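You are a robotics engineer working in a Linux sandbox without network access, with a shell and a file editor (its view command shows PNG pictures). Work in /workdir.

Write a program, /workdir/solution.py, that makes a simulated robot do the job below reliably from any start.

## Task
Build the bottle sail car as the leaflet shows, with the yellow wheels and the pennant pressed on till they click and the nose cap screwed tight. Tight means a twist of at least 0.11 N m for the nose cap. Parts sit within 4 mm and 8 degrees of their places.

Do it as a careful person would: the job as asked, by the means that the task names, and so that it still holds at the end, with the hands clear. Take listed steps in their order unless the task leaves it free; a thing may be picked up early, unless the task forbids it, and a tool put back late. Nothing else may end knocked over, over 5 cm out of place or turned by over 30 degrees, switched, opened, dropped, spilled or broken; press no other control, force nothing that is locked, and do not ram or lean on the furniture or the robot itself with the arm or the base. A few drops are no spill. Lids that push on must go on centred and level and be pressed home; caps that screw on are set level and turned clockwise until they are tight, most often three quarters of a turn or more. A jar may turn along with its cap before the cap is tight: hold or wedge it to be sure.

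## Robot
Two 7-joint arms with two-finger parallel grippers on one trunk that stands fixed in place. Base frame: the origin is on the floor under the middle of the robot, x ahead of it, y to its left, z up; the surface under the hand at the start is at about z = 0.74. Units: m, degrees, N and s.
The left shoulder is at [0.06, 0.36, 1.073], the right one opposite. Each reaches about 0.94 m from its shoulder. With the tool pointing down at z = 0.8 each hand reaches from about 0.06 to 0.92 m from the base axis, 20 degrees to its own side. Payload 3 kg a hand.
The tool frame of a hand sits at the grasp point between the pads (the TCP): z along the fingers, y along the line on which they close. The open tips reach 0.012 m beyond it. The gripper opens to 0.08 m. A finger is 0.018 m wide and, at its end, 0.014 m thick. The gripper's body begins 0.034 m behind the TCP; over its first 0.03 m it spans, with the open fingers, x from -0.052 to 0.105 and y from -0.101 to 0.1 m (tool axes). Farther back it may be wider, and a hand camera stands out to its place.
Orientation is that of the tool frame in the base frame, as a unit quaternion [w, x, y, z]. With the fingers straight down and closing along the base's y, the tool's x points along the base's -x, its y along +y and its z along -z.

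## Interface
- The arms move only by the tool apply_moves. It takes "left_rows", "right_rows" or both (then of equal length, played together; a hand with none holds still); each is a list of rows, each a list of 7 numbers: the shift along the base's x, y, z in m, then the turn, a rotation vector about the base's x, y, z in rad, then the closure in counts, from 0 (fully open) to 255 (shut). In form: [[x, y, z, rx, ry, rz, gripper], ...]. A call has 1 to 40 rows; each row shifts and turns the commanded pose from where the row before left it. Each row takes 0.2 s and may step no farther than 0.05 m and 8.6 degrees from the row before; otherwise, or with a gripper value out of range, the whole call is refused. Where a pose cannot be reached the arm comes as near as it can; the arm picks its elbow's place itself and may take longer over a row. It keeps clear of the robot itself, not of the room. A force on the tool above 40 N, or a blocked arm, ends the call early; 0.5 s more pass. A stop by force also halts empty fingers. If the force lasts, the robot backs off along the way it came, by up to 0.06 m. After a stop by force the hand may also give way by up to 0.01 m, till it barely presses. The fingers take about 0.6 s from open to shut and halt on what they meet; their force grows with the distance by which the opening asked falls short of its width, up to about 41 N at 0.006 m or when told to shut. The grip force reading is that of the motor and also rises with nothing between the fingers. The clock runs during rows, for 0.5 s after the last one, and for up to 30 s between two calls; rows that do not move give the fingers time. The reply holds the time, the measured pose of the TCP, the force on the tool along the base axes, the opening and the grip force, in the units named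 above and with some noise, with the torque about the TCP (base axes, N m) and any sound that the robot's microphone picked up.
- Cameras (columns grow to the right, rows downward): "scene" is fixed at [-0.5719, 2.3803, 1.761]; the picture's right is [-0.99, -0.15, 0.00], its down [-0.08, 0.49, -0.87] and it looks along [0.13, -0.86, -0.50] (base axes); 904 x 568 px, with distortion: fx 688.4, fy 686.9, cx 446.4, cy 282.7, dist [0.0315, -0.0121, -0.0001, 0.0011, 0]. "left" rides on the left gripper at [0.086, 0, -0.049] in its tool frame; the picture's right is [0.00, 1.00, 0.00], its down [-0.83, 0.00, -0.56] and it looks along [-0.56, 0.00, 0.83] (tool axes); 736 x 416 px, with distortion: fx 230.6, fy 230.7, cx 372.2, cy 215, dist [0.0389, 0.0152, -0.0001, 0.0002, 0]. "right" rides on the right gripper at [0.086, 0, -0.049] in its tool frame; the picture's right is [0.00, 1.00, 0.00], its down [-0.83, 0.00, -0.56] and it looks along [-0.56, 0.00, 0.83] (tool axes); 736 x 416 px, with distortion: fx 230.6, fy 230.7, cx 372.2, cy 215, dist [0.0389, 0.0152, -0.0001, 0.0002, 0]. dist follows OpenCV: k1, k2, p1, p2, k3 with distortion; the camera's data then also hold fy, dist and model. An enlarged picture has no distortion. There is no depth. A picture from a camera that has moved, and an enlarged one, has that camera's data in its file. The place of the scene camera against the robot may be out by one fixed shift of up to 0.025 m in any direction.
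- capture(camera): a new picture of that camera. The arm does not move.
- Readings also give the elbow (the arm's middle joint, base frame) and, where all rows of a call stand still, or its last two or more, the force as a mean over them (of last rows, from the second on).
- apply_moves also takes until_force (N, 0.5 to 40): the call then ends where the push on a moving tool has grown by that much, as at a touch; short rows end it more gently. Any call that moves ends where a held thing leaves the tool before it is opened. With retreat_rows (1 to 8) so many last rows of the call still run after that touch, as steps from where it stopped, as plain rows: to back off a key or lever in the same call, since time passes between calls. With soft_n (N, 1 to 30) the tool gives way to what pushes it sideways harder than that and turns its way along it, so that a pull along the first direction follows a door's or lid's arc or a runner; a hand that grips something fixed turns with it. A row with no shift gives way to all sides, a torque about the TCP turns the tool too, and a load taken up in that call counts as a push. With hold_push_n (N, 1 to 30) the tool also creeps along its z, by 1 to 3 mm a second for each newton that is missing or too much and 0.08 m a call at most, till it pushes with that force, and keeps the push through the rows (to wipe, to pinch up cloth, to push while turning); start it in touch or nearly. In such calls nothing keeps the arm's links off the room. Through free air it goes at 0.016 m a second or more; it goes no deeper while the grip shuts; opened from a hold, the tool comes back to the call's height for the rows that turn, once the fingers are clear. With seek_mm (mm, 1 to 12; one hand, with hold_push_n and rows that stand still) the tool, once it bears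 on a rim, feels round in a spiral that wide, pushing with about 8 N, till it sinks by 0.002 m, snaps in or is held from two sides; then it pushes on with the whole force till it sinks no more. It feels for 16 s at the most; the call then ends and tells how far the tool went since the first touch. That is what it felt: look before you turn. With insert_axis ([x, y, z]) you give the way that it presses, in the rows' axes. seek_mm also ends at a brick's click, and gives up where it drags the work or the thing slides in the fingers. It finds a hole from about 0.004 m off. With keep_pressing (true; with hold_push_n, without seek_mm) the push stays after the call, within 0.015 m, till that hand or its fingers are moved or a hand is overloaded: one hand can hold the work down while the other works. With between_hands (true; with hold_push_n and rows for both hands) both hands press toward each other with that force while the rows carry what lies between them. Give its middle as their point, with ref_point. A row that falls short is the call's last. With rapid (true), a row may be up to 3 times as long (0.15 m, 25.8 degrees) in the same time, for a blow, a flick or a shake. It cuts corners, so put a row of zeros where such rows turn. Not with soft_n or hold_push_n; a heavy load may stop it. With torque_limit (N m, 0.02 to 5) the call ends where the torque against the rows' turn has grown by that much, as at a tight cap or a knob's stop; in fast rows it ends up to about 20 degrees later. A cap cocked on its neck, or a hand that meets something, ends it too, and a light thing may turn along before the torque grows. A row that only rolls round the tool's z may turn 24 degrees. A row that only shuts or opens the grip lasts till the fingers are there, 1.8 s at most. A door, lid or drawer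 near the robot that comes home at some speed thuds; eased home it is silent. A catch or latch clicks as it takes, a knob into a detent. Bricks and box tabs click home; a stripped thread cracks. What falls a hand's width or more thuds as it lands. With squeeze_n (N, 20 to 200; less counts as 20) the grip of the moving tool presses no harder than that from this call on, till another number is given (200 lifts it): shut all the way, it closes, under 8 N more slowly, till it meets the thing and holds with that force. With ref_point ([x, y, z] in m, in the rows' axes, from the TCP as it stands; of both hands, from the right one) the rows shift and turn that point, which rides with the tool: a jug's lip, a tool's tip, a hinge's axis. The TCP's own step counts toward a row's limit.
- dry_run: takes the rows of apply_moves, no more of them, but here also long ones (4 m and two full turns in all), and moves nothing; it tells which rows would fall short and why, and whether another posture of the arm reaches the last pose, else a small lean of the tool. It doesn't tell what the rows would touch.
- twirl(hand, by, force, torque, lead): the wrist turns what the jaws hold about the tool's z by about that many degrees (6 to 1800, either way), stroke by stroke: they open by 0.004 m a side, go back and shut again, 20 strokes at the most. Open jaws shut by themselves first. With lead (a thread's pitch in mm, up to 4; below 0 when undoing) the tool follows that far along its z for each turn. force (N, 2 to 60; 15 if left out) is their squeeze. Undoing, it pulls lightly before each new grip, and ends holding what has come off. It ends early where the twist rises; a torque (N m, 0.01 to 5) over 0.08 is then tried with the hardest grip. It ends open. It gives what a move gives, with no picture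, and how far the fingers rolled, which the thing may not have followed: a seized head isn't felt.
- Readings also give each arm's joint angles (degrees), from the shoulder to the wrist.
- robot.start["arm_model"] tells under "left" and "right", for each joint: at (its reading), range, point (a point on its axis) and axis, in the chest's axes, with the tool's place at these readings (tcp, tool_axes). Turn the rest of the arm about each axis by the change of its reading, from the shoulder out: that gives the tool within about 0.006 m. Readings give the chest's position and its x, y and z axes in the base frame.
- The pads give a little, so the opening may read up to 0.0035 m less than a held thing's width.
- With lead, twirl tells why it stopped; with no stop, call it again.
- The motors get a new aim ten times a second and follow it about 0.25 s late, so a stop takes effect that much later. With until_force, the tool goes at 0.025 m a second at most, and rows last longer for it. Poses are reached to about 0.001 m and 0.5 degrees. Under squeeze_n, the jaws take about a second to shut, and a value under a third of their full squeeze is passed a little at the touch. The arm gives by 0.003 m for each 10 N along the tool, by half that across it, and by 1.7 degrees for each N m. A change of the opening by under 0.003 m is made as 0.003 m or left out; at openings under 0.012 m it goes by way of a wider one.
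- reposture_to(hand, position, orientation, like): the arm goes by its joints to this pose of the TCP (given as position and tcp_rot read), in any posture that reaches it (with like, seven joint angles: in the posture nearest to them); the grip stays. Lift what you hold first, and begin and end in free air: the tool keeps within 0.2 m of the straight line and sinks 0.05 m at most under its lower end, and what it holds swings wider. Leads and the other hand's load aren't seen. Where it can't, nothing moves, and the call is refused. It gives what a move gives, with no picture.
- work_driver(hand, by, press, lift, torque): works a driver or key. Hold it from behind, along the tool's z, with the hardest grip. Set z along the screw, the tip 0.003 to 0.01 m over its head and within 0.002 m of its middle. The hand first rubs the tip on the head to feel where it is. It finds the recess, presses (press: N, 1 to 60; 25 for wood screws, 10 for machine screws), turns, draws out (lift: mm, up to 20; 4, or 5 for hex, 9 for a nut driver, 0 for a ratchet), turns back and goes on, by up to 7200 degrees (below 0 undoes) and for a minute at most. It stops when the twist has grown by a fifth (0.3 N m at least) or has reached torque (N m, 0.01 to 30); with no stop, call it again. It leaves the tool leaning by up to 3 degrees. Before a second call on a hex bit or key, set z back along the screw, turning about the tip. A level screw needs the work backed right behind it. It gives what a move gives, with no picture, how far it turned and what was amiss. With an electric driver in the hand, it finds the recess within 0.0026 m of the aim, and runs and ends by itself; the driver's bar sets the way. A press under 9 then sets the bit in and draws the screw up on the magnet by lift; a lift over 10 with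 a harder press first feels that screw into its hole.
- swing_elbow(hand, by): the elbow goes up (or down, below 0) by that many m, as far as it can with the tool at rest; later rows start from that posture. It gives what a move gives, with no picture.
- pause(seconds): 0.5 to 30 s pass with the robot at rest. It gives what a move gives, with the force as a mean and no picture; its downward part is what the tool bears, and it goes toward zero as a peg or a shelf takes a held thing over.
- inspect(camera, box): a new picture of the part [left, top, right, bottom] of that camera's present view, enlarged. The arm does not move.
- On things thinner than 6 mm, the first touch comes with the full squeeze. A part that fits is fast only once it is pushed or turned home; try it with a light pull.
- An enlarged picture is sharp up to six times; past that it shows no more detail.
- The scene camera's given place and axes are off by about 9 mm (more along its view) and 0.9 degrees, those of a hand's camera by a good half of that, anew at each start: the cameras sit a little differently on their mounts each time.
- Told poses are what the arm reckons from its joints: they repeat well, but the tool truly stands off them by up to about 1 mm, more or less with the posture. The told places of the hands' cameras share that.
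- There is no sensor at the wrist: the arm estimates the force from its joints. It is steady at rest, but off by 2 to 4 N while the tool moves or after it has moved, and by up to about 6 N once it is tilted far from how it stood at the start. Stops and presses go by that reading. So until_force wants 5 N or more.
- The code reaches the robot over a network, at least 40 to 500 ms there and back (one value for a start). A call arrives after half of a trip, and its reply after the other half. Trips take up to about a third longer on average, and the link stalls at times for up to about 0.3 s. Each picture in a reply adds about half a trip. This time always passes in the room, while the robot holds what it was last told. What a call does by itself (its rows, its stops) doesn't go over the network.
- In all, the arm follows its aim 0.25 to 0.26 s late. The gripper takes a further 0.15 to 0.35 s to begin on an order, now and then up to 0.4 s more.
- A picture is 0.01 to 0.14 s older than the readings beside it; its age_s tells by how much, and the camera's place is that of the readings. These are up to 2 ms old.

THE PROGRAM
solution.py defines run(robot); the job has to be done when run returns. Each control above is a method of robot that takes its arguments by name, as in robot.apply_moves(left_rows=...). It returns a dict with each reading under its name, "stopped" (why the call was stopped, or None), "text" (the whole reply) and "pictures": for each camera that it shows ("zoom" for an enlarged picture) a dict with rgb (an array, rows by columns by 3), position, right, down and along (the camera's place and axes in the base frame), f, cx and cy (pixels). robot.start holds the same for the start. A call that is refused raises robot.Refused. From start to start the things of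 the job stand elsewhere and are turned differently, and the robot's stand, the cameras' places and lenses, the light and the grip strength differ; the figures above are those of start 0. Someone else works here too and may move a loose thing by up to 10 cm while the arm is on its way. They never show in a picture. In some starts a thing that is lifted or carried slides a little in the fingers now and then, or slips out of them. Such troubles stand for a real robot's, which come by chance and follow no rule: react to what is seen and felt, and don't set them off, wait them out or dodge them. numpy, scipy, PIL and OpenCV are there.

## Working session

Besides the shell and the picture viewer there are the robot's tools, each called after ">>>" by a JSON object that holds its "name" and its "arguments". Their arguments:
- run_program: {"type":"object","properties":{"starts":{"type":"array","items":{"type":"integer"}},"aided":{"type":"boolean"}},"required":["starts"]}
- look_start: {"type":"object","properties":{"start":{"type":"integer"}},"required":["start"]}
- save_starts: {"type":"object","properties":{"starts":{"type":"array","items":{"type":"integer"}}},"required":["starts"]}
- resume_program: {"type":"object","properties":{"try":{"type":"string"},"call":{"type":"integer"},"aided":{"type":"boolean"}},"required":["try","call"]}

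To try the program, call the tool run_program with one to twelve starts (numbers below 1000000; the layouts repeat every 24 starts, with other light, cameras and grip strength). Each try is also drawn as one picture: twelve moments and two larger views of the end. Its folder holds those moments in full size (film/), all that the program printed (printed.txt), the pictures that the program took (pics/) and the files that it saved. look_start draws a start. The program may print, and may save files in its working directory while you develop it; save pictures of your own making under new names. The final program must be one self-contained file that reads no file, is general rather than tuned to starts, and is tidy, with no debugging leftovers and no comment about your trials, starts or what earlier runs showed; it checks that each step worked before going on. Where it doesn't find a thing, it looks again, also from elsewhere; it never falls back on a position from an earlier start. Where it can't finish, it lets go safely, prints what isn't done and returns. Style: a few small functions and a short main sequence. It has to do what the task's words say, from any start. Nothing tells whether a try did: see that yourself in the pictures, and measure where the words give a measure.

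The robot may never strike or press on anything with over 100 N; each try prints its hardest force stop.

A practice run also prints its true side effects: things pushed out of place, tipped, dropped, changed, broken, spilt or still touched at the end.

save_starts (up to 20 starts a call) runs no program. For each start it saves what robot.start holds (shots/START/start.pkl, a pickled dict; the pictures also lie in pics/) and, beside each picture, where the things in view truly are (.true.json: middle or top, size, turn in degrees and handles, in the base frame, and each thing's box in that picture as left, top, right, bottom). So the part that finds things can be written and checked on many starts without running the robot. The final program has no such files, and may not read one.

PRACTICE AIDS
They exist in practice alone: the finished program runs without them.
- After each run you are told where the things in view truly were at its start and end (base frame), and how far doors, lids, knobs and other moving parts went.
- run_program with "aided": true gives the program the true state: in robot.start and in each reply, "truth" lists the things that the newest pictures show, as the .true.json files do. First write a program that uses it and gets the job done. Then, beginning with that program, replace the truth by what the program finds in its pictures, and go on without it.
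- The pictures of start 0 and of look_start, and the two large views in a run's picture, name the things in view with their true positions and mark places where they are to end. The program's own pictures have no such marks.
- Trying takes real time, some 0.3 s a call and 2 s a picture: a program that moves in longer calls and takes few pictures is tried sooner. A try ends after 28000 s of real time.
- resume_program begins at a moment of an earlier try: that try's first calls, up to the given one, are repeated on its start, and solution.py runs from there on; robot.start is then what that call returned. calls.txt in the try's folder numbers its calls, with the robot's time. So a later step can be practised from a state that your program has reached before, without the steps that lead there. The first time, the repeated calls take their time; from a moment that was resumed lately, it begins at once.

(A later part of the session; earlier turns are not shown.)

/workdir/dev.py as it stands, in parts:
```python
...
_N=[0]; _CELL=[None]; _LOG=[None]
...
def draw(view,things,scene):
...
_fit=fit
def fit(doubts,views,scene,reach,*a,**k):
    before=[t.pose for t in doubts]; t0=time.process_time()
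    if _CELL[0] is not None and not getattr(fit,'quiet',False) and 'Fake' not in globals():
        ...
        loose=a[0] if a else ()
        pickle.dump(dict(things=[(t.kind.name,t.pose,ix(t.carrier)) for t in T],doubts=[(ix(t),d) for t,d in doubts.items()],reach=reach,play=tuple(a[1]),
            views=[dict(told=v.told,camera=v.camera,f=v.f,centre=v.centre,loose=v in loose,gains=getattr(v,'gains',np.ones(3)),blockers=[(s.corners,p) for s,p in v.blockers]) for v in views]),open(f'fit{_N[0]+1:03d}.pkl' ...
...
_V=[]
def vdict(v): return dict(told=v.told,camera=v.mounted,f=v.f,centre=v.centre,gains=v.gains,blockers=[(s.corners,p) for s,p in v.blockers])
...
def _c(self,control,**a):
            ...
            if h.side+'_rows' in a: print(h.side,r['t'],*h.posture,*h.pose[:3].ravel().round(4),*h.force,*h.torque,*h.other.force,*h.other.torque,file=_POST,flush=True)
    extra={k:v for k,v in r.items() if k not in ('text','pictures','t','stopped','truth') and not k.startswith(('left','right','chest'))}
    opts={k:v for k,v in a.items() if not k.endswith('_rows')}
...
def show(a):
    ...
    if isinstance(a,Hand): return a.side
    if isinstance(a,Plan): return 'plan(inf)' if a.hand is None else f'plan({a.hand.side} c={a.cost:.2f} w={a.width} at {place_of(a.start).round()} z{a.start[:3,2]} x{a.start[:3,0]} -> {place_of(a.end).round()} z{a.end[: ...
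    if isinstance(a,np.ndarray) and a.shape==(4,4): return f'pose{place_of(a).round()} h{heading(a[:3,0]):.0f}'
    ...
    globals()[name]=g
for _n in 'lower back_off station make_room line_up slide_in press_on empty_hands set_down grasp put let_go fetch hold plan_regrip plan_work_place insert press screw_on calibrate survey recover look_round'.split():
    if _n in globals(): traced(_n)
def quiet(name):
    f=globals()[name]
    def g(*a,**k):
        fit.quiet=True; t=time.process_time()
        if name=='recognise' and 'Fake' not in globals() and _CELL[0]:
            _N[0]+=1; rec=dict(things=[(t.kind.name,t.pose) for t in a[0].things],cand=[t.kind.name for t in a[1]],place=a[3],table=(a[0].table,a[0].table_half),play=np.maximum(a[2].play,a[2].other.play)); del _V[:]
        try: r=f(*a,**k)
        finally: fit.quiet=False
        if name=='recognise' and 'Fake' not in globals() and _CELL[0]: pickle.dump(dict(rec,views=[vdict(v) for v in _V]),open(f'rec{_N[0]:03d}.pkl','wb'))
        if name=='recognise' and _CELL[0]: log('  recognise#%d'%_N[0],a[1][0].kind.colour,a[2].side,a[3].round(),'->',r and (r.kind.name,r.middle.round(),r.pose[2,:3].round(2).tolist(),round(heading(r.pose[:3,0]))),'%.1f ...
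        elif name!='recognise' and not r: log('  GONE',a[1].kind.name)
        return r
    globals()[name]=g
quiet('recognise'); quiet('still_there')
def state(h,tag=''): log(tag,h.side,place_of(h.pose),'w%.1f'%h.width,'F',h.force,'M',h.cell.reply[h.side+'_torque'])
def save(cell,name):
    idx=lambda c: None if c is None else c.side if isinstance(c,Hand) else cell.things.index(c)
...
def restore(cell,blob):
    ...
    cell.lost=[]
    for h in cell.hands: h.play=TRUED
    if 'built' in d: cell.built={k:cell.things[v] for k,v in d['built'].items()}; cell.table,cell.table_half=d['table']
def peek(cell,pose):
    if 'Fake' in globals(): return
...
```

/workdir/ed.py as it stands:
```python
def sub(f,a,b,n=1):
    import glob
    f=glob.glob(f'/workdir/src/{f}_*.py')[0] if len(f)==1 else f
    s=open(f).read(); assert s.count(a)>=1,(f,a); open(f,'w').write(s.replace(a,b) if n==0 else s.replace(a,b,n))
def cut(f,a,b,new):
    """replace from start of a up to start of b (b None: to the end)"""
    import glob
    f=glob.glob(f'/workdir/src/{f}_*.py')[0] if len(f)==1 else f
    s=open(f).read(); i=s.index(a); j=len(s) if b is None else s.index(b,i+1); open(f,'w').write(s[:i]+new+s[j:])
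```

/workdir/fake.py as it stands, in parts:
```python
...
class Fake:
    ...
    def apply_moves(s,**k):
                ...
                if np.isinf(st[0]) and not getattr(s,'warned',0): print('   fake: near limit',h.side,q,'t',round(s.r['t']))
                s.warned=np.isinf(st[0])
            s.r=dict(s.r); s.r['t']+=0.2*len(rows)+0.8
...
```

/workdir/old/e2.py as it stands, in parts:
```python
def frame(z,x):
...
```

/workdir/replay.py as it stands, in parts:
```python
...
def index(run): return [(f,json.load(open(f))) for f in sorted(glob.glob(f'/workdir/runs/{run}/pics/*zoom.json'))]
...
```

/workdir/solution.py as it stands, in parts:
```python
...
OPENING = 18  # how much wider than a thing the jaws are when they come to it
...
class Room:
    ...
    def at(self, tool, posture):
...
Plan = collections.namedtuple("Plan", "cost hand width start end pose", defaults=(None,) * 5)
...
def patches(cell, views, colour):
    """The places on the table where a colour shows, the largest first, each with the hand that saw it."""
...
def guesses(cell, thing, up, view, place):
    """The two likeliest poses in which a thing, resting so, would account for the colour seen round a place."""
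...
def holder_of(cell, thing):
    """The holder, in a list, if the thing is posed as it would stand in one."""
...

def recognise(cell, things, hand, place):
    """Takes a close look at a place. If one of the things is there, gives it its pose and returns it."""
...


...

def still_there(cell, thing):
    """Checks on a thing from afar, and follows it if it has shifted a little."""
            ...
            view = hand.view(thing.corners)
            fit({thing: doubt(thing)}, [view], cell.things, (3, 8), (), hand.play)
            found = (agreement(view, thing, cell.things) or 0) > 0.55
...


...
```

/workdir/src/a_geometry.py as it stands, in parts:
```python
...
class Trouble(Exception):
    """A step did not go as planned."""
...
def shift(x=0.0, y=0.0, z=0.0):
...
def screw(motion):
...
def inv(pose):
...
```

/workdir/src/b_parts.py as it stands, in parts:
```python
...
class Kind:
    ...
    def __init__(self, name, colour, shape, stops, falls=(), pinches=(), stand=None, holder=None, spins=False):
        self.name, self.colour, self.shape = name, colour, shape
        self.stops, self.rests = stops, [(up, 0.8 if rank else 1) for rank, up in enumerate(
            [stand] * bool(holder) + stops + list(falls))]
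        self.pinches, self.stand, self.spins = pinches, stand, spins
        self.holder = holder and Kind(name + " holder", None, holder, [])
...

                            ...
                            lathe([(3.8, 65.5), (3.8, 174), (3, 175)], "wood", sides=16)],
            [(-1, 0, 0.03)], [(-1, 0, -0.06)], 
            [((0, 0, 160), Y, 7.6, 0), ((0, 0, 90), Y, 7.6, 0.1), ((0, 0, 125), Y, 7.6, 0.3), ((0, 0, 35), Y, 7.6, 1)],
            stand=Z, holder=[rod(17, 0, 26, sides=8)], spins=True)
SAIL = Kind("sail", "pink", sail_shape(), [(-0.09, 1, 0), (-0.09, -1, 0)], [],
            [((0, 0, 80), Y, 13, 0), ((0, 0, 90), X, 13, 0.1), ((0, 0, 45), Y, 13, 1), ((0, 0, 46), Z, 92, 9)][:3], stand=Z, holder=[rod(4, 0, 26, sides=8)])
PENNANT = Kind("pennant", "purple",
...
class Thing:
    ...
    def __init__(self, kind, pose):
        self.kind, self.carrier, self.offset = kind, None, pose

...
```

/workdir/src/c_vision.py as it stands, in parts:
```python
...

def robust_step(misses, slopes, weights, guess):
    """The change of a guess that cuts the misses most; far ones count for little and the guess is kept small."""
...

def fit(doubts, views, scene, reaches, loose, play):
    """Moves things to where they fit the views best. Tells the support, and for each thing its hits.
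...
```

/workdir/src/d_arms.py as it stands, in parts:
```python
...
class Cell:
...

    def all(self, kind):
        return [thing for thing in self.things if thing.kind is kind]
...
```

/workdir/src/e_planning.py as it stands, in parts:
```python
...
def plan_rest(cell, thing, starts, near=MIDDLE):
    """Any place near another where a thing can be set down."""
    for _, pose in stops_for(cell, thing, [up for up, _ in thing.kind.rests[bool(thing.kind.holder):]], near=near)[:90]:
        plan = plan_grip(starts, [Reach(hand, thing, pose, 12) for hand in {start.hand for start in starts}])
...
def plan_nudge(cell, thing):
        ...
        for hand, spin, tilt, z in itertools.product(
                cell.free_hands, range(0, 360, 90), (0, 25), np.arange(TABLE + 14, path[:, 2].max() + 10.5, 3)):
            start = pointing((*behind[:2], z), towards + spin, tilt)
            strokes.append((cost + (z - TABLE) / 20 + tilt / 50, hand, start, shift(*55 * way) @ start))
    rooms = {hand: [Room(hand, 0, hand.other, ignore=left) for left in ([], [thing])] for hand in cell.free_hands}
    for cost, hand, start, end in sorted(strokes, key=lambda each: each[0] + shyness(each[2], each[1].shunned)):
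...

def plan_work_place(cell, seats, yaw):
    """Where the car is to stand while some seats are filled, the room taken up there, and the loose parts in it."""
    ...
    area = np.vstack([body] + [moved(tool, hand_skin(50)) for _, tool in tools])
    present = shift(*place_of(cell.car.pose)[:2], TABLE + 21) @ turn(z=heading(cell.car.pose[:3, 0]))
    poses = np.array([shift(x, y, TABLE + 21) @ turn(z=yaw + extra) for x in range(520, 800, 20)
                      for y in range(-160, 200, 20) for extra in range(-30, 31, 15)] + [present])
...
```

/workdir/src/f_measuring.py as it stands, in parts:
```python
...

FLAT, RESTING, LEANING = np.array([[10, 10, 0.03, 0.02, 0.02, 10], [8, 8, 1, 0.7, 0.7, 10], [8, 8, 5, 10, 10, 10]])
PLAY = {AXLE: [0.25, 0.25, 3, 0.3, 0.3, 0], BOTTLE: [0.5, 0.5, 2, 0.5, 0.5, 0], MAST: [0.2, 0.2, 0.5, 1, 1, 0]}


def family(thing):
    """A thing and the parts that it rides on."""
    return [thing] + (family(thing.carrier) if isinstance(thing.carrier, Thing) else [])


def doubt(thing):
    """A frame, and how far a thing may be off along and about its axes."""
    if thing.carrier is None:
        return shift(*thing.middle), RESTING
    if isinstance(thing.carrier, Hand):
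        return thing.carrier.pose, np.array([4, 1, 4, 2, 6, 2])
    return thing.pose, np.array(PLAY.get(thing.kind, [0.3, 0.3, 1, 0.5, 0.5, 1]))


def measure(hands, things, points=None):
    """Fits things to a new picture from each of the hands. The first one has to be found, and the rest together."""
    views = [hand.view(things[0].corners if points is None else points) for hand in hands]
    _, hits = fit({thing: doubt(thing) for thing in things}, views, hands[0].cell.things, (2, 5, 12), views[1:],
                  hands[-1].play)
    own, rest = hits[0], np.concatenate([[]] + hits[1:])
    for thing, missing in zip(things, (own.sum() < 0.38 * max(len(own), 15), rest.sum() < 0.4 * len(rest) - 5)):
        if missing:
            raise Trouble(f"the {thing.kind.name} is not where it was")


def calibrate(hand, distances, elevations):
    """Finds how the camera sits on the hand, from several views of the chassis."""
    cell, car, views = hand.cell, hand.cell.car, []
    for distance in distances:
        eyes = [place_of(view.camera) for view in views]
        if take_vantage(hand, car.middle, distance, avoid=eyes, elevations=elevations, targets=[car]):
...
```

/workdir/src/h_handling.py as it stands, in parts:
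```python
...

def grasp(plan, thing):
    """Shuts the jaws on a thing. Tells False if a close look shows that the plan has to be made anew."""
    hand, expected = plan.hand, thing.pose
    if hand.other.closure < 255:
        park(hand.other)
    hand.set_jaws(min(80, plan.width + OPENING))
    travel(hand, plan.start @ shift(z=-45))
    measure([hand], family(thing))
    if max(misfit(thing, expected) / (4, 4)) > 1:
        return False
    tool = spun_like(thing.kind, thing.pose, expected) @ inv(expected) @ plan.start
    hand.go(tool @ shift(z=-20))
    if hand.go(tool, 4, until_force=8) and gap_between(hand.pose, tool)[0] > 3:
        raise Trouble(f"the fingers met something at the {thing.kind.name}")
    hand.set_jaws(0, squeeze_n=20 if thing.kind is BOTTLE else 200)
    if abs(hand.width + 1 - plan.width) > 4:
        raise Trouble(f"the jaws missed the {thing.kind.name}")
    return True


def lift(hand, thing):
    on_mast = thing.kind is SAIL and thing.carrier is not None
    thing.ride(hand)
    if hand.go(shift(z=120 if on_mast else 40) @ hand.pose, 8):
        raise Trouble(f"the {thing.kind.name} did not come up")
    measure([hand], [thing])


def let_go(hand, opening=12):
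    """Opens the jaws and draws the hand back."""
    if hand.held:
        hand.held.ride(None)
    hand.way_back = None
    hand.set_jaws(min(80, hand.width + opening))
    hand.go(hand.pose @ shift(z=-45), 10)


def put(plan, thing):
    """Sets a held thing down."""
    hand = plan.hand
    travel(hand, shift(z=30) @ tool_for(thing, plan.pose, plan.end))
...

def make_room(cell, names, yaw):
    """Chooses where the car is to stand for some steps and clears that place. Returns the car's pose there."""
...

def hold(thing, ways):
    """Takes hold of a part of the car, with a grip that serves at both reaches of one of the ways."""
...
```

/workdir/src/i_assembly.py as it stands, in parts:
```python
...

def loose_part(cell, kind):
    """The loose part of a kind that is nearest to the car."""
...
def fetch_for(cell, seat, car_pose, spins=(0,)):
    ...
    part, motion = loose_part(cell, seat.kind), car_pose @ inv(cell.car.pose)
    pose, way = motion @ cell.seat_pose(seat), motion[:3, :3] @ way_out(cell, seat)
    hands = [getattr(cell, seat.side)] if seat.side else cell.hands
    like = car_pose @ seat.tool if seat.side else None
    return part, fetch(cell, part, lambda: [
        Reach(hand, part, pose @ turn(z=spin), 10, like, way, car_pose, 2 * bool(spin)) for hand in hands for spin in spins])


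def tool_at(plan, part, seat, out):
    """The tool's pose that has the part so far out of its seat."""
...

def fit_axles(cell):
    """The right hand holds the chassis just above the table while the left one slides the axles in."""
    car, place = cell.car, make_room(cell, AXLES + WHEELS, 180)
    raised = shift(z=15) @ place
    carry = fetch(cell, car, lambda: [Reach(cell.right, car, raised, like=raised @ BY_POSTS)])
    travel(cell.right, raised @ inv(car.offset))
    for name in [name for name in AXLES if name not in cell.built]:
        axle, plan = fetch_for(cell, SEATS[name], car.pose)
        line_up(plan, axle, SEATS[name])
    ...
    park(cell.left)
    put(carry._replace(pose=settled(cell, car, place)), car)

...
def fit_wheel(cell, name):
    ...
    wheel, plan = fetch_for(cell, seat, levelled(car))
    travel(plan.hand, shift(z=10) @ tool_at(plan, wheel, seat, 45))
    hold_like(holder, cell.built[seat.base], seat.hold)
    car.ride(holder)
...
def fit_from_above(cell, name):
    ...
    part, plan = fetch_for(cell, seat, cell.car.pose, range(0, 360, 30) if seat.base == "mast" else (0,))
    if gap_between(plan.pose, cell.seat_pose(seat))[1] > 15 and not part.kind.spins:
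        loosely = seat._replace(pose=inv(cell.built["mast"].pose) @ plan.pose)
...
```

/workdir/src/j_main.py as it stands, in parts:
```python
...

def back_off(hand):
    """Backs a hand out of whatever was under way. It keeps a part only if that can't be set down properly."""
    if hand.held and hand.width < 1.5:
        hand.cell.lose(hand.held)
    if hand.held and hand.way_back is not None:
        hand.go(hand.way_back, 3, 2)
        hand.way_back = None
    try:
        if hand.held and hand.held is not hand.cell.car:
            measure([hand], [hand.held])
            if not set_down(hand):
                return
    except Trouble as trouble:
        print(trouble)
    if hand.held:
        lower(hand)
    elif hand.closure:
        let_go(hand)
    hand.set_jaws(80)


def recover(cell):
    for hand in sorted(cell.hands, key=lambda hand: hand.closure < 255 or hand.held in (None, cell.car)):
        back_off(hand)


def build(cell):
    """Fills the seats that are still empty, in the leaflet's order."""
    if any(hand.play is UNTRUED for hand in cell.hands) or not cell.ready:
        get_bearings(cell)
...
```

```bash
cd /workdir && cat > /tmp/p2.py <<'E'
exec(open('/workdir/ed.py').read())
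sub('b','''[((0, 0, 80), Y, 13, 0), ((0, 0, 90), X, 13, 0.1), ((0, 0, 45), Y, 13, 1), ((0, 0, 46), Z, 92, 9)][:3], stand=Z, holder=[rod(4, 0, 26, sides=8)])''','''[((0, 0, 80), Y, 13, 0), ((0, 0, 90), X, 13, 0.1), ((0, 0, 45), Y, 13, 1)],
            stand=Z, holder=[rod(4, 0, 26, sides=8)])''')
sub('b','[(-1, 0, -0.06)], \n','[(-1, 0, -0.06)],\n')
sub('b','''        self.stops, self.rests = stops, [(up, 0.8 if rank else 1) for rank, up in enumerate(
            [stand] * bool(holder) + stops + list(falls))]
''','''        self.stops, self.falls = stops, list(falls)
''')
sub('b','self.kind, self.carrier, self.offset = kind, None, pose','self.kind, self.carrier, self.offset, self.vague = kind, None, pose, False')
sub('e','[up for up, _ in thing.kind.rests[bool(thing.kind.holder):]]','thing.kind.stops + thing.kind.falls')
cut('c','def fit(doubts',None,'''def fit(doubts, views, scene, reaches, loose, play, wider=None):
    """Moves things to where they fit the views best. Tells the support, and for each thing its hits.

    doubts gives for each thing a frame, and by how much it may be off along and about that frame's axes.
    Edges are sought within each of the reaches in turn, and then, if the first thing fits poorly, with a wider
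    doubt for it; a later search has to do clearly better to count.
    The cameras of the loose views may all be off by one same motion, of about the size of play.
    """
    starts = [(thing, thing.offset, thing.offset @ inv(thing.pose) @ about) for thing, (about, _) in doubts.items()]

    def misses(guess, sizes, matches=()):
        motions, swells = guess.reshape(-1, 7)[:, :6] * sizes, dict(zip(doubts, SWELL * guess[6::7]))
        for (thing, offset, about), motion in zip(starts, motions):
            thing.offset = about @ screw(motion) @ inv(about) @ offset
        for view in loose:
            view.camera = view.mounted @ screw(motions[-1])
        return np.concatenate([[]] + [match.misses(swells[match.thing]) for match in matches])

    def search(reach, sizes):
        guess = np.zeros(7 * len(sizes))
        for share in (1, 1, 0.6, 0.35, 0.2, 0.1, 0):
            misses(guess, sizes)
            bodies = [body for thing in {*scene, *doubts} for body in thing.bodies()]
            matches = [Match(view, thing, max(1.0, reach * share), bodies) for view in views for thing in doubts]
            if share:
                now, weights = misses(guess, sizes, matches), np.concatenate([match.weights for match in matches])
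                slopes = [misses(guess + nudge, sizes, matches) - now for nudge in 0.01 * np.eye(len(guess))]
                guess = guess + robust_step(now, np.array(slopes).T / 0.01, weights, guess)
        hits = [max((np.concatenate([match.hits(colour) for match in matches if match.thing is thing])
                     for colour in (thing.kind.colour, None)), key=share_of) for thing in doubts]
        return sum(match.support() for match in matches), hits, guess, sizes

    best, sizes = None, [size for _, size in doubts.values()] + [play] * bool(loose)
    for first, bar in ((sizes[0], 1.08), (wider, 1.12)):
        if best is None or wider is not None and share_of(best[1][0]) < 0.82:
            for reach in reaches:
                found = search(reach, np.array([first] + sizes[1:]))
                best = found if best is None or found[0] > bar * best[0] else best
    misses(*best[2:])
    return best[:2]
''')
sub('c','def robust_step(','''def share_of(hits):
    """The share of hits, made smaller where there are few points."""
    return hits.sum() / (len(hits) + 5)


def robust_step(''')
cut('f','FLAT, RESTING','def calibrate(','''FLAT, RESTING, LEANING = np.array([[10, 10, 0.03, 0.02, 0.02, 10], [8, 8, 1, 0.7, 0.7, 10], [8, 8, 5, 10, 10, 10]])
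GRIPPED, SLID = np.array([[4, 1, 4, 2, 6, 2], [10, 1, 10, 6, 25, 6]])
PLAY = {AXLE: [0.25, 0.25, 3, 0.3, 0.3, 0], BOTTLE: [0.5, 0.5, 2, 0.5, 0.5, 0], MAST: [0.2, 0.2, 0.5, 1, 1, 0],
        SAIL: [0.5, 0.5, 1, 0.5, 0.5, 10], PENNANT: [0.3, 0.3, 1, 0.5, 0.5, 10]}


def family(thing):
    """A thing and the parts that it rides on."""
    return [thing] + (family(thing.carrier) if isinstance(thing.carrier, Thing) else [])


def doubt(thing):
    """A frame, and how far a thing may be off along and about its axes: as a rule, and at the worst."""
    if thing.carrier is None:
        return shift(*thing.middle), RESTING, LEANING
    if isinstance(thing.carrier, Hand):
        return thing.carrier.pose, GRIPPED, SLID
    play = np.array(PLAY.get(thing.kind, [0.3, 0.3, 1, 0.5, 0.5, 1]))
    return thing.pose, play, 4 * play


def measure(hands, things, points=None):
    """Fits things to a new picture from each of the hands. The first one has to be found, and the rest together."""
    views = [hand.view(things[0].corners if points is None else points) for hand in hands]
    _, hits = fit({thing: doubt(thing)[:2] for thing in things}, views, hands[0].cell.things, (2, 5, 12), views[1:],
                  hands[-1].play, doubt(things[0])[2])
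    own, rest = hits[0], np.concatenate([[]] + hits[1:])
    for thing, missing in zip(things, (own.sum() < 0.38 * max(len(own), 15), rest.sum() < 0.4 * len(rest) - 5)):
        if missing:
            thing.vague = True
            raise Trouble(f"the {thing.kind.name} is not where it was")


''')
cut('g','def recognise(','def still_there(','''def ways_to_lie(kind, leaning):
    """The directions of a part that may point up, with their odds: on a level floor, or else leaning on something."""
    ups = kind.stops + kind.falls
    if not leaning:
        return [(up, 0.8 if rank else 1) for rank, up in enumerate([kind.stand] * bool(kind.holder) + ups)]
    tilted = np.array([unit(turn(*25 * axis)[:3, :3] @ up) for up in ups for axis in (X, -X, Y, -Y, Z, -Z)
                       if abs(unit(up) @ axis) < 0.9])
    if kind.spins:
        tilted = np.c_[-np.hypot(*tilted[:, :2].T), 0 * tilted[:, 1], tilted[:, 2]]
    return [(up, 0.75) for up in np.unique(tilted.round(1), axis=0)]


def recognise(cell, things, place, views, helper=None):
    """If one of the things shows at a place, gives it its pose and returns it. A helper hand may add its view."""
    fitted, loose, play = [], [], np.max([hand.play for hand in cell.hands], axis=0)
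    for leaning in (False, True):
        for thing in {thing.kind: thing for thing in things}.values():
            found = [(merit * odds ** 5, odds, pose) for up, odds in ways_to_lie(thing.kind, leaning)
                     for merit, pose in guesses(cell, thing, up, views[0], place)]
            for _, odds, thing.pose in sorted(found, key=lambda each: -each[0])[:6 if leaning else 4]:
                holder = holder_of(cell, thing)
                if helper and not fitted and helper.sees(thing.middle):
                    loose = [helper.view(thing.middle, 1.4 * thing.kind.radius + 35)]
                support, hits = fit({thing: (shift(*thing.middle), LEANING if leaning else RESTING)}, views + loose,
                                    cell.things + holder, (3, 10), loose, play, None if holder or leaning else LEANING)
                fitted.append((support * odds, share_of(hits[0]), thing, thing.pose))
        if not fitted:
            return None
        _, share, thing, thing.pose = max(fitted, key=lambda each: each[0])
        if share > 0.7 or thing.kind is BOARD or holder_of(cell, thing):
            break
    level = min(angle_between(up, thing.pose[2, :3]) for up in thing.kind.stops + thing.kind.falls) < 4
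    thing.vague = not holder_of(cell, thing) and (share < 0.75 or not level and not thing.kind.spins or leaning)
    agreed = (agreement(views[0], thing, cell.things + holder_of(cell, thing)) or 0) > 0.55
    others = [other for other in cell.all(thing.kind) if other is not thing]
    return thing if agreed and all(np.linalg.norm(other.middle - thing.middle) > 30 for other in others) else None


def find(cell, colour, views):
    """Looks for the lost things of one colour in both hands' pictures of the table, and takes note of them."""
    tried = []
    while (things := [thing for thing in cell.lost if thing.kind.colour == colour]) and len(tried) < 7:
        untried = [(hand, place) for hand, place in patches(cell, views, colour)
                   if all(seer is not hand or np.linalg.norm(place - spot) > 15 for seer, spot in tried)]
        if not untried:
            break
        tried.append(untried[0])
        hand, place = untried[0]
        close = hand.view(place, 1.4 * max(thing.kind.radius for thing in things) + 15)
        if thing := recognise(cell, things, place, [close], hand.other):
            cell.note(thing)
            cell.things += holder_of(cell, thing)


def study(cell, thing):
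    """Finds anew how a loose thing lies, from close by and from two sides."""
    place, reach, views = moved(thing.pose, thing.kind.spot), 1.2 * thing.kind.radius + 20, []
    for hand in sorted(cell.free_hands, key=lambda hand: np.linalg.norm(hand.eye - place)):
        while len(views) < 2 and take_vantage(hand, place, 150 + reach, elevations=(45, 65), targets=[thing],
                                              avoid=[place_of(view.camera) for view in views]):
            views.append(hand.view(place, reach))
    cell.lose(thing)
    if not (views and recognise(cell, [thing], place, views)):
        raise Trouble(f"the {thing.kind.name} can't be made out")
    cell.note(thing)
    thing.vague = False


''')
sub('g','fit({thing: doubt(thing)}, [view]','fit({thing: doubt(thing)[:2]}, [view]')
sub('d','''    def all(self, kind):''','''    def note(self, thing):
        self.lost.remove(thing)
        self.things += self.group(thing)

    def all(self, kind):''')
cut('h','def grasp(','def make_room(','''def grasp(plan, thing):
    """Shuts the jaws on a thing. Tells False if a close look shows that the plan has to be made anew."""
    hand, expected = plan.hand, thing.pose
    if hand.other.closure < 255:
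        park(hand.other)
    hand.set_jaws(min(80, plan.width + plan.opening))
    travel(hand, plan.start @ shift(z=-45))
    measure([hand], family(thing))
    if max(misfit(thing, expected) / (4, 4)) > 1:
        return False
    tool = spun_like(thing.kind, thing.pose, expected) @ inv(expected) @ plan.start
    thin = thing.carrier is None and np.ptp(thing.corners[:, 2]) < 6  # then the fingertips have to touch the floor
    hand.go(tool @ shift(z=-20))
    hand.go(shift(z=-3 * thin) @ tool, 4, until_force=8)
    if gap_between(hand.pose, tool)[0] < 3.5:
        hand.set_jaws(0, squeeze_n=20 if thing.kind is BOTTLE else 200)
    if hand.closure < 255 or abs(hand.width + 1 - plan.width) > 4:
        hand.shunned.append(tool)
        thing.vague = True
        raise Trouble(f"the jaws did not get round the {thing.kind.name}")
    return True


def take(hand, thing):
    """Takes a gripped thing up, or from the other hand."""
    carrier = thing.carrier
    thing.ride(hand)
    if carrier is hand.other:
        let_go(carrier)
        park(carrier)
    elif hand.go(shift(z=120 if carrier and thing.kind is SAIL else 40) @ hand.pose, 8):
        raise Trouble(f"the {thing.kind.name} did not come up")
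    measure([hand], [thing])


def let_go(hand, opening=12):
    """Opens the jaws and draws the hand back."""
    if hand.held:
        hand.held.ride(None)
    hand.way_back = None
    hand.set_jaws(min(80, hand.width + opening))
    hand.go(hand.pose @ shift(z=-45), 10)


def put(plan, thing):
    """Sets a held thing down."""
    hand = plan.hand
    travel(hand, shift(z=30) @ tool_for(thing, plan.goal, plan.end))
    measure([hand], [thing])
    tool = tool_for(thing, plan.goal, hand.pose)
    tips = moved(tool, hand_skin(round(hand.width + 12)))
    tool[2, 3] += max(0, 3 - (tips[:, 2] - hand.cell.floor(tips)).min())
    hand.follow(line(hand.pose, shift(z=5) @ tool, 5) + line(shift(z=5) @ tool, shift(z=-0.5) @ tool, 2), until_force=7)
    let_go(hand)
    measure([hand], [thing])


def lower(hand):
    """Lowers the held thing, however it lies in the hand, till it touches the table, and lets go of it."""
    cell, thing = hand.cell, hand.held
    spots = [] if thing is cell.car else stops_for(cell, thing, thing.kind.stops, near=thing.middle[:2])[:6]
    for _, spot in spots:
        above = shift(*(moved(spot, thing.kind.middle) - thing.middle)[:2]) @ hand.pose
        if path := route(hand, above):
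            hand.follow(path)
            break
    hand.go(shift(z=TABLE - moved(hand.pose, hand_skin(80))[:, 2].min()) @ hand.pose, 4, until_force=6)
    let_go(hand)
    cell.lose(thing)


def nudge(cell, thing):
    """Pushes a thing that can't be gripped where it lies towards more room."""
    plan = plan_nudge(cell, thing)
    if not plan.hand:
        thing.vague = True
        raise Trouble(f"the {thing.kind.name} can't be reached")
    hand = plan.hand
    if not hand.other.held:
        park(hand.other)
    hand.set_jaws(0)
    travel(hand, shift(z=45) @ plan.start)
    hand.shunned.append(plan.start)
    if not hand.go(plan.start, 4, until_force=7):
        hand.go(plan.end, 4, until_force=7)
    hand.go(shift(*place_of(plan.start) - place_of(plan.end)) @ shift(z=250) @ hand.pose if False else
            shift(*5 * unit(place_of(plan.start) - place_of(plan.end)) + 50 * Z) @ hand.pose, 10)
    hand.set_jaws(80)
    cell.lose(thing)
    survey(cell)


def starts_for(cell, thing):
    """The reaches from which a thing can be taken where it is, with less room round the fingers if need be."""
    for opening in (OPENING, NARROW):
        reaches = [Reach(hand, thing, thing.pose, opening, way=45 * Z * (thing.carrier is not hand.other),
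                         beside=hand.other if hand.other.held else None) for hand in cell.free_hands]
        if thing.carrier in cell.hands:
            return [Holding(thing.carrier)] + reaches
        if feasible(reaches):
            return reaches
    return []


def next_move(cell, thing, starts, ends):
    """The next move that brings a thing nearer to one of the ends: its name and its plan."""
    if (plan := plan_grip(starts, ends)).hand:
        return "straight", plan
    if not feasible(ends):
        raise Trouble(f"there is no room to place the {thing.kind.name}")
    starts = starts[:1] if thing.carrier in cell.hands else starts
    if (plan := plan_regrip(cell, thing, starts, ends)).hand:
        return "set down", plan
    if all(hand.held in (None, thing) for hand in cell.hands) and (plan := plan_meeting(cell, thing, starts, ends)).hand:
        return "hold up", plan
    return "set down", plan_rest(cell, thing, starts)


def fetch(cell, thing, wanted):
    """Gets a thing into a hand with a grip that suits one of the wanted reaches, by several moves if need be."""
    for _ in range(9):
        if thing.vague and thing.carrier is None:
            study(cell, thing)
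        starts, ends = starts_for(cell, thing), [end for end in wanted() if end.hand.held in (None, thing)]
        name, plan = next_move(cell, thing, starts, ends) if starts else (None, Plan(np.inf))
        if not plan.hand:
            if thing.carrier is not None:
                break
            nudge(cell, thing)
        elif plan.hand.held or grasp(plan, thing):
            if not plan.hand.held:
                take(plan.hand, thing)
            if name == "straight":
                return plan
            if name == "hold up":
                travel(plan.hand, tool_for(thing, plan.goal, plan.end))
                measure([plan.hand], [thing])
            else:
                put(plan, thing)
    if thing.carrier in cell.hands:
        lower(thing.carrier)
    raise Trouble(f"no grip on the {thing.kind.name} serves")


def move(cell, thing, poses):
    """Sets a thing down in the handiest of some poses."""
    put(fetch(cell, thing, lambda: [Reach(hand, thing, pose) for hand in cell.hands for pose in poses]), thing)


''')
sub('h','''    hand.go(shift(*place_of(plan.start) - place_of(plan.end)) @ shift(z=250) @ hand.pose if False else
            shift(*5 * unit(place_of(plan.start) - place_of(plan.end)) + 50 * Z) @ hand.pose, 10)
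''','''    hand.go(shift(*10 * unit(place_of(plan.start) - place_of(plan.end)) + 50 * Z) @ hand.pose, 10)
''')
cut('h','def hold(thing, ways):',None,'''def hold(hand, thing, like):
    """Takes hold of a part of the car, with a tool pose like one that is given in the chassis' frame."""
    for _ in range(3):
        reach = Reach(hand, thing, thing.pose, like=hand.cell.car.pose @ like, way=0 * Z)
        plan = plan_grip([reach], [reach])
        if plan.hand and grasp(plan, thing):
            return
    raise Trouble(f"the {thing.kind.name} can't be held")
''')
sub('i','hold_like(','hold(',0)
sub('i','plan.pose','plan.goal',0)
sub('i','carry._replace(pose=','carry._replace(goal=')
sub('i',"motion[:3, :3] @ way_out(cell, seat)\n","motion[:3, :3] @ way_out(cell, seat) * (seat.stroke + 15)\n")
sub('i',"Reach(hand, part, pose @ turn(z=spin), 10, like, way, car_pose, 2 * bool(spin)) for hand in hands for spin in spins])","Reach(hand, part, pose @ turn(z=spin), 10, like, way, car_pose, cost=2 * bool(spin))\n        for hand in hands for spin in spins])")
sub('i',"    travel(plan.hand, shift(z=10) @ tool_at(plan, wheel, seat, 45))\n","    travel(plan.hand, shift(*20 * (plan.goal[:3, 2] + Z)) @ shift(*20 * plan.goal[:3, 2]) @ plan.end)\n")
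sub('i',"shift(*20 * (plan.goal[:3, 2] + Z)) @ shift(*20 * plan.goal[:3, 2]) @ plan.end","shift(*35 * plan.goal[:3, 2] + 20 * Z) @ plan.end")
cut('j','def back_off(','def build(','''def back_off(hand):
    """Backs a hand out of whatever was under way. It keeps a part only if that can't be set down properly."""
    cell, thing = hand.cell, hand.held
    if thing and hand.width < 1.5:
        cell.lose(thing)
    if hand.held and hand.way_back is not None:
        hand.go(hand.way_back, 3, 2)
        hand.way_back = None
    try:
        if hand.held and thing is not cell.car:
            measure([hand], [thing])
            if not (plan := plan_rest(cell, thing, [Holding(hand)], thing.middle[:2])).hand:
                return
            put(plan, thing)
    except Trouble as trouble:
        print(trouble)
    if hand.held:
        lower(hand)
    elif hand.closure:
        let_go(hand)
    hand.set_jaws(80)


def recover(cell):
    for hand in sorted(cell.hands, key=lambda hand: hand.closure < 255 or hand.held in (None, cell.car)):
        back_off(hand)


''')
E
python /tmp/p2.py; cat lib.py; cat truths.py | head -20; ls runs/024*/rec*.pkl | wc -l; cat rec.py | head -40
```

```text
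import glob as _g
exec(''.join(open(f).read() for f in sorted(_g.glob('/workdir/src/?_*.py')))+open('/workdir/dev.py').read())
import json,pickle
def load(s):
    out={}
    for c in ['scene','left','right']:
        d=json.load(open(f'shots/{s}/pics/000_{c}.true.json'))
        for t in d['things']:
            out[(t['name'],tuple(t['centre']))]=t
    return list(out.values())
if __name__=='__main__':
  for s in range(24):
    st=pickle.load(open(f'shots/{s}/start.pkl','rb'))
    print('==',s, st['left_position'], st['right_position'], st['chest position'])
    for t in sorted(load(s),key=lambda t:t['name']):
        print('  %-14s'%t['name'][-14:],t['centre'],t['size'],t['yaw'],t['tilt'],t['foot_top_z'])
67
from sv import *
import glob
def mosaic(d):
    p=d['full']; Zm=4; big=cv2.resize(p['rgb'],None,fx=Zm,fy=Zm,interpolation=cv2.INTER_CUBIC)
    f=p['f']*Zm; cx,cy=(p['cx']+.5)*Zm-.5,(p['cy']+.5)*Zm-.5
    for t in d['tiles']:
        s=f/t['f']; A=np.array([[s,0,cx-s*t['cx']],[0,s,cy-s*t['cy']]]); sz=big.shape[1::-1]
        w=cv2.warpAffine(t['rgb'],A,sz,flags=cv2.INTER_LINEAR); m=cv2.warpAffine(np.ones(t['rgb'].shape[:2],np.float32),A,sz)>.99
        big[m]=np.clip(w[m]*(big[m].mean()/w[m].mean()),0,255)
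    return dict(p,rgb=big,f=f,cx=cx,cy=cy)
def rec_pics(n):
    R=pickle.load(open(sorted(glob.glob(f'/workdir/runs/*_start{n}/rec.pkl'))[-1],'rb')); l,r=R['left']['pose'],R['right']['pose']
    T=list({t['name']+str(np.round(t['centre'],2)):t for t in R['truth']}.values())
    return [(R[s]['full'],blockers(l,r,s),mosaic(R[s])) for s in ('left','right')],T
```

```bash
cd /workdir && cat > /tmp/p3.py <<'E'
exec(open('/workdir/ed.py').read())
cut('h','def take(hand, thing):','def let_go(','''def take(plan, thing):
    """Takes a thing up, or from the other hand. Tells False if the plan has to be made anew."""
    hand, carrier = plan.hand, thing.carrier
    if carrier is hand:
        return True
    if not grasp(plan, thing):
        return False
    thing.ride(hand)
    if carrier is hand.other:
        let_go(carrier)
        park(carrier)
    elif hand.go(shift(z=120 if carrier and thing.kind is SAIL else 40) @ hand.pose, 8):
        raise Trouble(f"the {thing.kind.name} did not come up")
    expected = thing.pose
    measure([hand], [thing])
    return max(misfit(thing, expected) / (5, 6)) < 1


''')
cut('h','def fetch(cell','def move(','''def prepare(cell, thing, wanted):
    """Moves a thing on till one grip brings it straight to one of the wanted reaches. Returns the plan for that."""
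    for _ in range(9):
        if thing.vague and thing.carrier is None:
            study(cell, thing)
        starts, ends = starts_for(cell, thing), [end for end in wanted() if end.hand.held in (None, thing)]
        name, plan = next_move(cell, thing, starts, ends) if starts else (None, Plan(np.inf))
        if name == "straight":
            return plan
        if not plan.hand:
            if thing.carrier or len(cell.free_hands) < 2:
                break
            nudge(cell, thing)
        elif take(plan, thing):
            if name == "hold up":
                travel(plan.hand, tool_for(thing, plan.goal, plan.end))
                measure([plan.hand], [thing])
            else:
                put(plan, thing)
    if thing.carrier in cell.hands:
        lower(thing.carrier)
    raise Trouble(f"no grip on the {thing.kind.name} serves")


def fetch(cell, thing, wanted):
    """Gets a thing into a hand with a grip that suits one of the wanted reaches."""
    for _ in range(5):
        plan = prepare(cell, thing, wanted)
        if take(plan, thing):
            return plan
    raise Trouble(f"the {thing.kind.name} keeps shifting")


''')
sub('h','''    if not hand.other.held:
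        park(hand.other)
    hand.set_jaws(0)''','''    park(hand.other)
    hand.set_jaws(0)''')
sub('e','cell.free_hands, range(0, 360, 90)','cell.hands, range(0, 360, 90)')
sub('e','for left in ([], [thing])] for hand in cell.free_hands}','for left in ([], [thing])] for hand in cell.hands}')
sub('e','Room(hand, 0, hand.other, ignore=left)','Room(hand, 0, None, ignore=left)')
sub('e','''    present = shift(*place_of(cell.car.pose)[:2], TABLE + 21) @ turn(z=heading(cell.car.pose[:3, 0]))
''','''    present = stand_of(cell.car)
''')
sub('e','def plan_work_place(','''def stand_of(car):
    """The pose that the car would have, where it is, on all four wheels."""
    return shift(*place_of(car.pose)[:2], TABLE + 21) @ turn(z=heading(car.pose[:3, 0]))


def plan_work_place(''')
cut('i','def loose_part(','def tool_at(','''def loose_parts(cell, kind):
    """The loose parts of a kind, the handiest first."""
    parts = [thing for thing in cell.all(kind) if thing not in cell.built.values()]
    if not parts:
        raise Trouble(f"no {kind.name} is in sight")
    return sorted(parts, key=lambda part: (part.carrier is None, np.linalg.norm(part.middle - cell.car.middle)))


def seat_reaches(cell, part, seat, car_pose, spins=(0,)):
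    """The ways in which the hands can bring a part to its seat when the car stands in a given pose."""
    motion = car_pose @ inv(cell.car.pose)
    pose, way = motion @ cell.seat_pose(seat), motion[:3, :3] @ way_out(cell, seat) * (seat.stroke + 15)
    like = car_pose @ seat.tool if seat.side else None
    return [Reach(hand, part, pose @ turn(z=spin), 10, like, way, car_pose, cost=2 * bool(spin))
            for hand in cell.hands if seat.side in (None, hand.side) for spin in spins]


def fetch_for(cell, seat, car_pose, spins=(0,)):
    part = loose_parts(cell, seat.kind)[0]
    return part, fetch(cell, part, lambda: seat_reaches(cell, part, seat, car_pose, spins))


''')
sub('i','''    raised = shift(z=15) @ place
''','''    raised, names = shift(z=15) @ place, [name for name in AXLES if name not in cell.built]
    for axle, name in zip(loose_parts(cell, AXLE), names):
        prepare(cell, axle, lambda: seat_reaches(cell, axle, SEATS[name], raised))
''')
sub('i','    for name in [name for name in AXLES if name not in cell.built]:\n        axle, plan','    for name in names:\n        axle, plan')
sub('i','def fit_axles(cell):','def fit_axles(cell, name):')
sub('i','''    raised, names = shift(z=15) @ place, [name for name in AXLES if name not in cell.built]
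''','''    raised, names = shift(z=15) @ place, AXLES[AXLES.index(name):]
''')
cut('j','def recover(cell):',None,'''def recover(cell):
    for hand in sorted(cell.hands, key=lambda hand: hand.closure < 255 or hand.held in (None, cell.car)):
        back_off(hand)


def fill(cell, name):
    """Fills a seat, unless that is done."""
    if name not in cell.built:
        save(cell, name.replace(" ", "_"))
        survey(cell)
        {AXLE: fit_axles, WHEEL: fit_wheel, CAP: fit_cap}.get(SEATS[name].kind, fit_from_above)(cell, name)


def persist(cell, step, *arguments):
    """Does a step, and after trouble backs off and does it again. Tells whether it worked in the end."""
    for attempt in range(10):
        try:
            if attempt:
                recover(cell)
            step(cell, *arguments)
            return True
        except Trouble as trouble:
            print(f"{trouble}; backing off")
            log("TROUBLE", trouble)
            if attempt % 3 == 2:
                cell.shunned.append(stand_of(cell.car))
    return False


def stand_clear(cell):
    """Leaves the hands empty, open and away from the car."""
    for hand in cell.hands:
        if hand.held:
            lower(hand)
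    for hand in cell.hands:
        park(hand)


def run(robot):
    cell = Cell(robot)
    resume(cell)
    if cell.ready or persist(cell, get_bearings):
        for name in SEATS:
            if not persist(cell, fill, name):
                break
    persist(cell, stand_clear)
    missing = [name for name in SEATS if name not in cell.built]
    print("Not done: " + ", ".join(missing) if missing else "The sail car is built.")
''')
s=open('/workdir/dev.py').read()
s=s.replace("'lower back_off station","'nudge study plan_meeting plan_rest plan_nudge lower back_off station")
s=s.replace("if isinstance(a,Plan): return 'plan(inf)' if a.hand is None","if isinstance(a,Plan): return 'plan(inf)' if a.hand is None")
a=s.index("def quiet(name):"); b=s.index("quiet('recognise')")
s=s[:a]+'''def quiet(name):
    f=globals()[name]
    def g(*a,**k):
        fit.quiet=True; t=time.process_time(); real=name=='recognise' and 'Fake' not in globals() and _CELL[0]
        if real:
            _N[0]+=1; rec=dict(things=[(t.kind.name,t.pose) for t in a[0].things],cand=[t.kind.name for t in a[1]],place=a[2],table=(a[0].table,a[0].table_half),play=np.max([h.play for h in a[0].hands],axis=0),own=len(a[3])); _V[:]=a[3]
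        try: r=f(*a,**k)
        finally: fit.quiet=False
        if real:
            pickle.dump(dict(rec,views=[vdict(v) for v in _V]),open(f'rec{_N[0]:03d}.pkl','wb'))
            if _CELL[0].reply['t']>330 or not r or r.vague: cv2.imwrite(f'fit{_N[0]:03d}.jpg',np.hstack([draw(v,[r] if r else [],a[0].things) for v in _V[:2]])[...,::-1])
        if name=='recognise' and _CELL[0]: log('  recognise#%d'%_N[0],a[1][0].kind.colour,a[2].round(),'->',r and (r.kind.name,r.middle.round().tolist(),r.pose[2,:3].round(2).tolist(),round(heading(r.pose[:3,0])),'vague'*bool(r.vague)),'%.1fs'%(time.process_time()-t))
        elif name!='recognise' and not r: log('  GONE',a[1].kind.name)
        return r
    globals()[name]=g
'''+s[b:]
s=s.replace("def fit(doubts,views,scene,reach,*a,**k):\n    before","def fit(doubts,views,scene,reach,*a,**k):\n    before").replace("reach=reach,play=tuple(a[1]),","reach=reach,play=tuple(a[1]),wider=a[2] if len(a)>2 else None,")
s=s.replace("for h in cell.hands: h.play=TRUED\n    if 'built'","for h in cell.hands: h.play=TRUED\n    for t in cell.things: t.vague=getattr(t,'vague',False)\n    if 'built'")
s=s.replace("extra={k:v for k,v in r.items() if k not in ('text',","extra={k:v for k,v in r.items() if k not in ('stops so far','text',")
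open('/workdir/dev.py','w').write(s)
E
python /tmp/p3.py; cat > t9.py <<'E'
# [DROP=p] [SEED=k] [FROM=name] t9.py N... : whole job on the kinematic fake, with collision check and mock drops
import sys,time,traceback
exec(open('fake.py').read()); exec(open('tw.py').read())
VERB=os.environ.get('V'); DROP=float(os.environ.get('DROP',0)); FROM=os.environ.get('FROM')
def log(*a):
    if VERB and not str(a[0]).startswith(('push','screw','    ')): print('%6.1f'%(_CELL[0].reply['t'] if _CELL[0] else 0),*a,flush=True)
    elif a[0] in('nudge','plan_meeting','plan_rest','DROP','lower'): print('    -',*a[:3],flush=True)
_c0=Cell.__init__
def ci(s,robot): _c0(s,robot); robot.cell=s
Cell.__init__=ci
Hand.view=lambda s,*a,**k: None
fit=lambda d,*a,**k:(1,[np.ones(20)]*len(d))
os.makedirs('/tmp/fs',exist_ok=True)
def resume(cell):
    if FROM:
        b=open(FROM if '/' in FROM else f'/tmp/fs/{cell.robot.n}_{FROM}.pkl','rb').read(); restore(cell,base64.b64encode(b)); cell.ready=True
        cell.robot.r=cell.reply=pickle.loads(b)['reply']
        for h in cell.hands: h.read()
def get_bearings(cell):
    truth_world(cell,truths.load(cell.robot.n)); cell.lost=[]; cell.built={'chassis':cell.all(CHASSIS)[0]}
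    for h in cell.hands: h.play=TRUED
    xs=np.vstack([t.corners for t in cell.things]); cell.table_half=725; cell.table=shift(min(xs[:,0].min()-5,470),np.clip(0,xs[:,1].max()-700,xs[:,1].min()+700))
def survey(cell,kit=None):
    for h in cell.hands: park(h)
    for t in list(cell.lost):
        t.pose=settled(cell,t,swung(t.pose,max(t.kind.stops+t.kind.falls,key=lambda u:unit(u)@t.pose[2,:3]),Z)); cell.note(t)
def study(cell,thing): thing.vague=False
_g=grasp
def grasp(plan,thing):
    plan.hand.expect=plan.width-1
    return _g(plan,thing)
_pn=plan_nudge
def plan_nudge(cell,thing):
    p=_pn(cell,thing)
    if p.hand: p.hand.expect=0; cell.robot.nudge=thing,p
    return p
_take=take
def take(plan,thing):
    had=thing.carrier is plan.hand; r=_take(plan,thing); cell=plan.hand.cell; rng=cell.robot.rng
    if r and not had and rng.random()<DROP and cell.robot.drops[thing]<2 and (thing is not cell.car or len(cell.built)==1):
        cell.robot.drops[thing]+=1; c=thing.middle; cell.lose(thing); ups=thing.kind.stops+thing.kind.falls
        if thing.kind is PENNANT: ups=ups[:2]
        others=np.vstack([t.skin for t in cell.things])
        for k in range(500):
            pose=turn(z=rng.uniform(0,360))@swung(np.eye(4),ups[rng.integers(len(ups))],Z)@shift(*-thing.kind.middle)
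            thing.pose=settled(cell,thing,shift(*c[:2]+rng.normal(0,25+k/3,2))@pose)
            if footing(cell,thing.skin,others)>2.5: break
        log('DROP',thing.kind.name,(thing.middle.round().tolist(),thing.pose[2,:3].round(1).tolist())); plan.hand.expect=0
        raise Trouble('slipped')
    return r
_am=Fake.apply_moves
def clash(s,h,poses):
    c=s.cell; nud=getattr(s,'nudge',None); room=Room(h,max(h.width,0),h.other,ignore=[nud[0]] if nud else []); worst=(0,'')
    for T,q in poses:
        g=room.at(T,q)
        if g<min(-1.3,worst[0]): worst=g,'hand'
        for t in h.load:
            P=T@inv(h.pose)@t.pose; pts=moved(P,t.kind.skin); g=(pts[:,2]-c.floor(pts,-2)).min()
            if g<min(-2.5,worst[0]): worst=g,t.kind.name+' floor'
            for o in c.things:
                if o in h.load or o in c.built.values() or 'holder' in o.kind.name or np.linalg.norm(o.middle-moved(P,t.kind.middle))>o.kind.radius+t.kind.radius: continue
                g=min(sol.distance(moved(inv(o.pose),pts)).min() for sol in o.kind.shape)
                if g<min(-1,worst[0]): worst=g,t.kind.name+' '+o.kind.name
    if worst[1]: print('   CLASH %s %s %.1f t=%.0f in'%(h.side,worst[1],worst[0],s.r['t']),[f.name for f in traceback.extract_stack() if f.name not in('g','am','follow','go','_c','call','_a','ask','clash','<module>','run','persist','fill')][-4:],flush=True)
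def am(s,**k):
    c=s.cell; s.trace=[]
    r=dict(_am(s,**k)); r['text']=''; r.pop('heard',0); r['stopped']=None
    for h in c.hands:
        if h.side+'_rows' in k:
            if not ('until_force' in k and traceback.extract_stack()[-9].name=='lower' or any(f.name in('lower','push') for f in traceback.extract_stack())): clash(s,h,s.trace[::2]+s.trace[-1:])
            T=s.trace[-1][0]
            if getattr(s,'nudge',None) and gap_between(T,s.nudge[1].end)[0]<1: t,p=s.nudge; t.pose=shift(*(place_of(p.end)-place_of(p.start))*46/55)@t.pose; s.done=True
            elif getattr(s,'done',0): s.nudge=None; s.done=False
            for t in h.load:
                if t.carrier is h and t.kind in (WHEEL,PENNANT):
                    for n,seat in SEATS.items():
                        if seat.kind is t.kind and n not in c.built and seat.base in c.built and np.linalg.norm(place_of(T@t.offset)-place_of(c.seat_pose(seat)))<1.6: r['heard']='snap'
            if 'torque_limit' in k:
                s.turned=getattr(s,'turned',0)+5
                if s.turned>100: r['right_torque']=list(-0.3*c.seat_pose(SEATS['cap'])[:3,2])
    s.r=r
    return r
Fake.apply_moves=am
for n in map(int,sys.argv[1:]):
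    r=Fake(n); r.n=n; r.rng=np.random.default_rng([n,int(os.environ.get('SEED',0))]); r.drops=collections.Counter(); t=time.time(); print('== layout',n,flush=True)
    try: run(r)
    except Exception: traceback.print_exc()
    print('   built',len(r.cell.built)-1,'sim %.0f s, calls %d, cpu %.0f s'%(r.r['t'],r.calls,time.time()-t),flush=True)
E
sed -i 's/                s.warned=np.isinf(st\[0\])/                s.warned=np.isinf(st[0]); s.trace.append((T,q))/' fake.py
export OMP_NUM_THREADS=1; (FROM=runs/025_start101/state_rear_wheel.pkl timeout 500 python t9.py 5 > /tmp/f1.txt 2>&1 &  timeout 500 python t9.py 8 > /tmp/f2.txt 2>&1; wait); uniq /tmp/f1.txt | head -30 | cut -c1-200;  uniq /tmp/f2.txt | head -30 | cut -c1-200
```

```text
== layout 5
   CLASH right fin parts board -1.1 t=1057 in ['fetch_for', 'fetch', 'take', 'take']
   CLASH right mast parts board -1.1 t=1097 in ['fetch_for', 'fetch', 'take', 'take']
The sail car is built.
   built 10 sim 1251 s, calls 246, cpu 155 s
== layout 8
   fake: near limit left [   7.8   21.4  -19.1  144.3    3.5   -8.4 -203.9] t 125
The sail car is built.
   built 10 sim 757 s, calls 309, cpu 183 s
```

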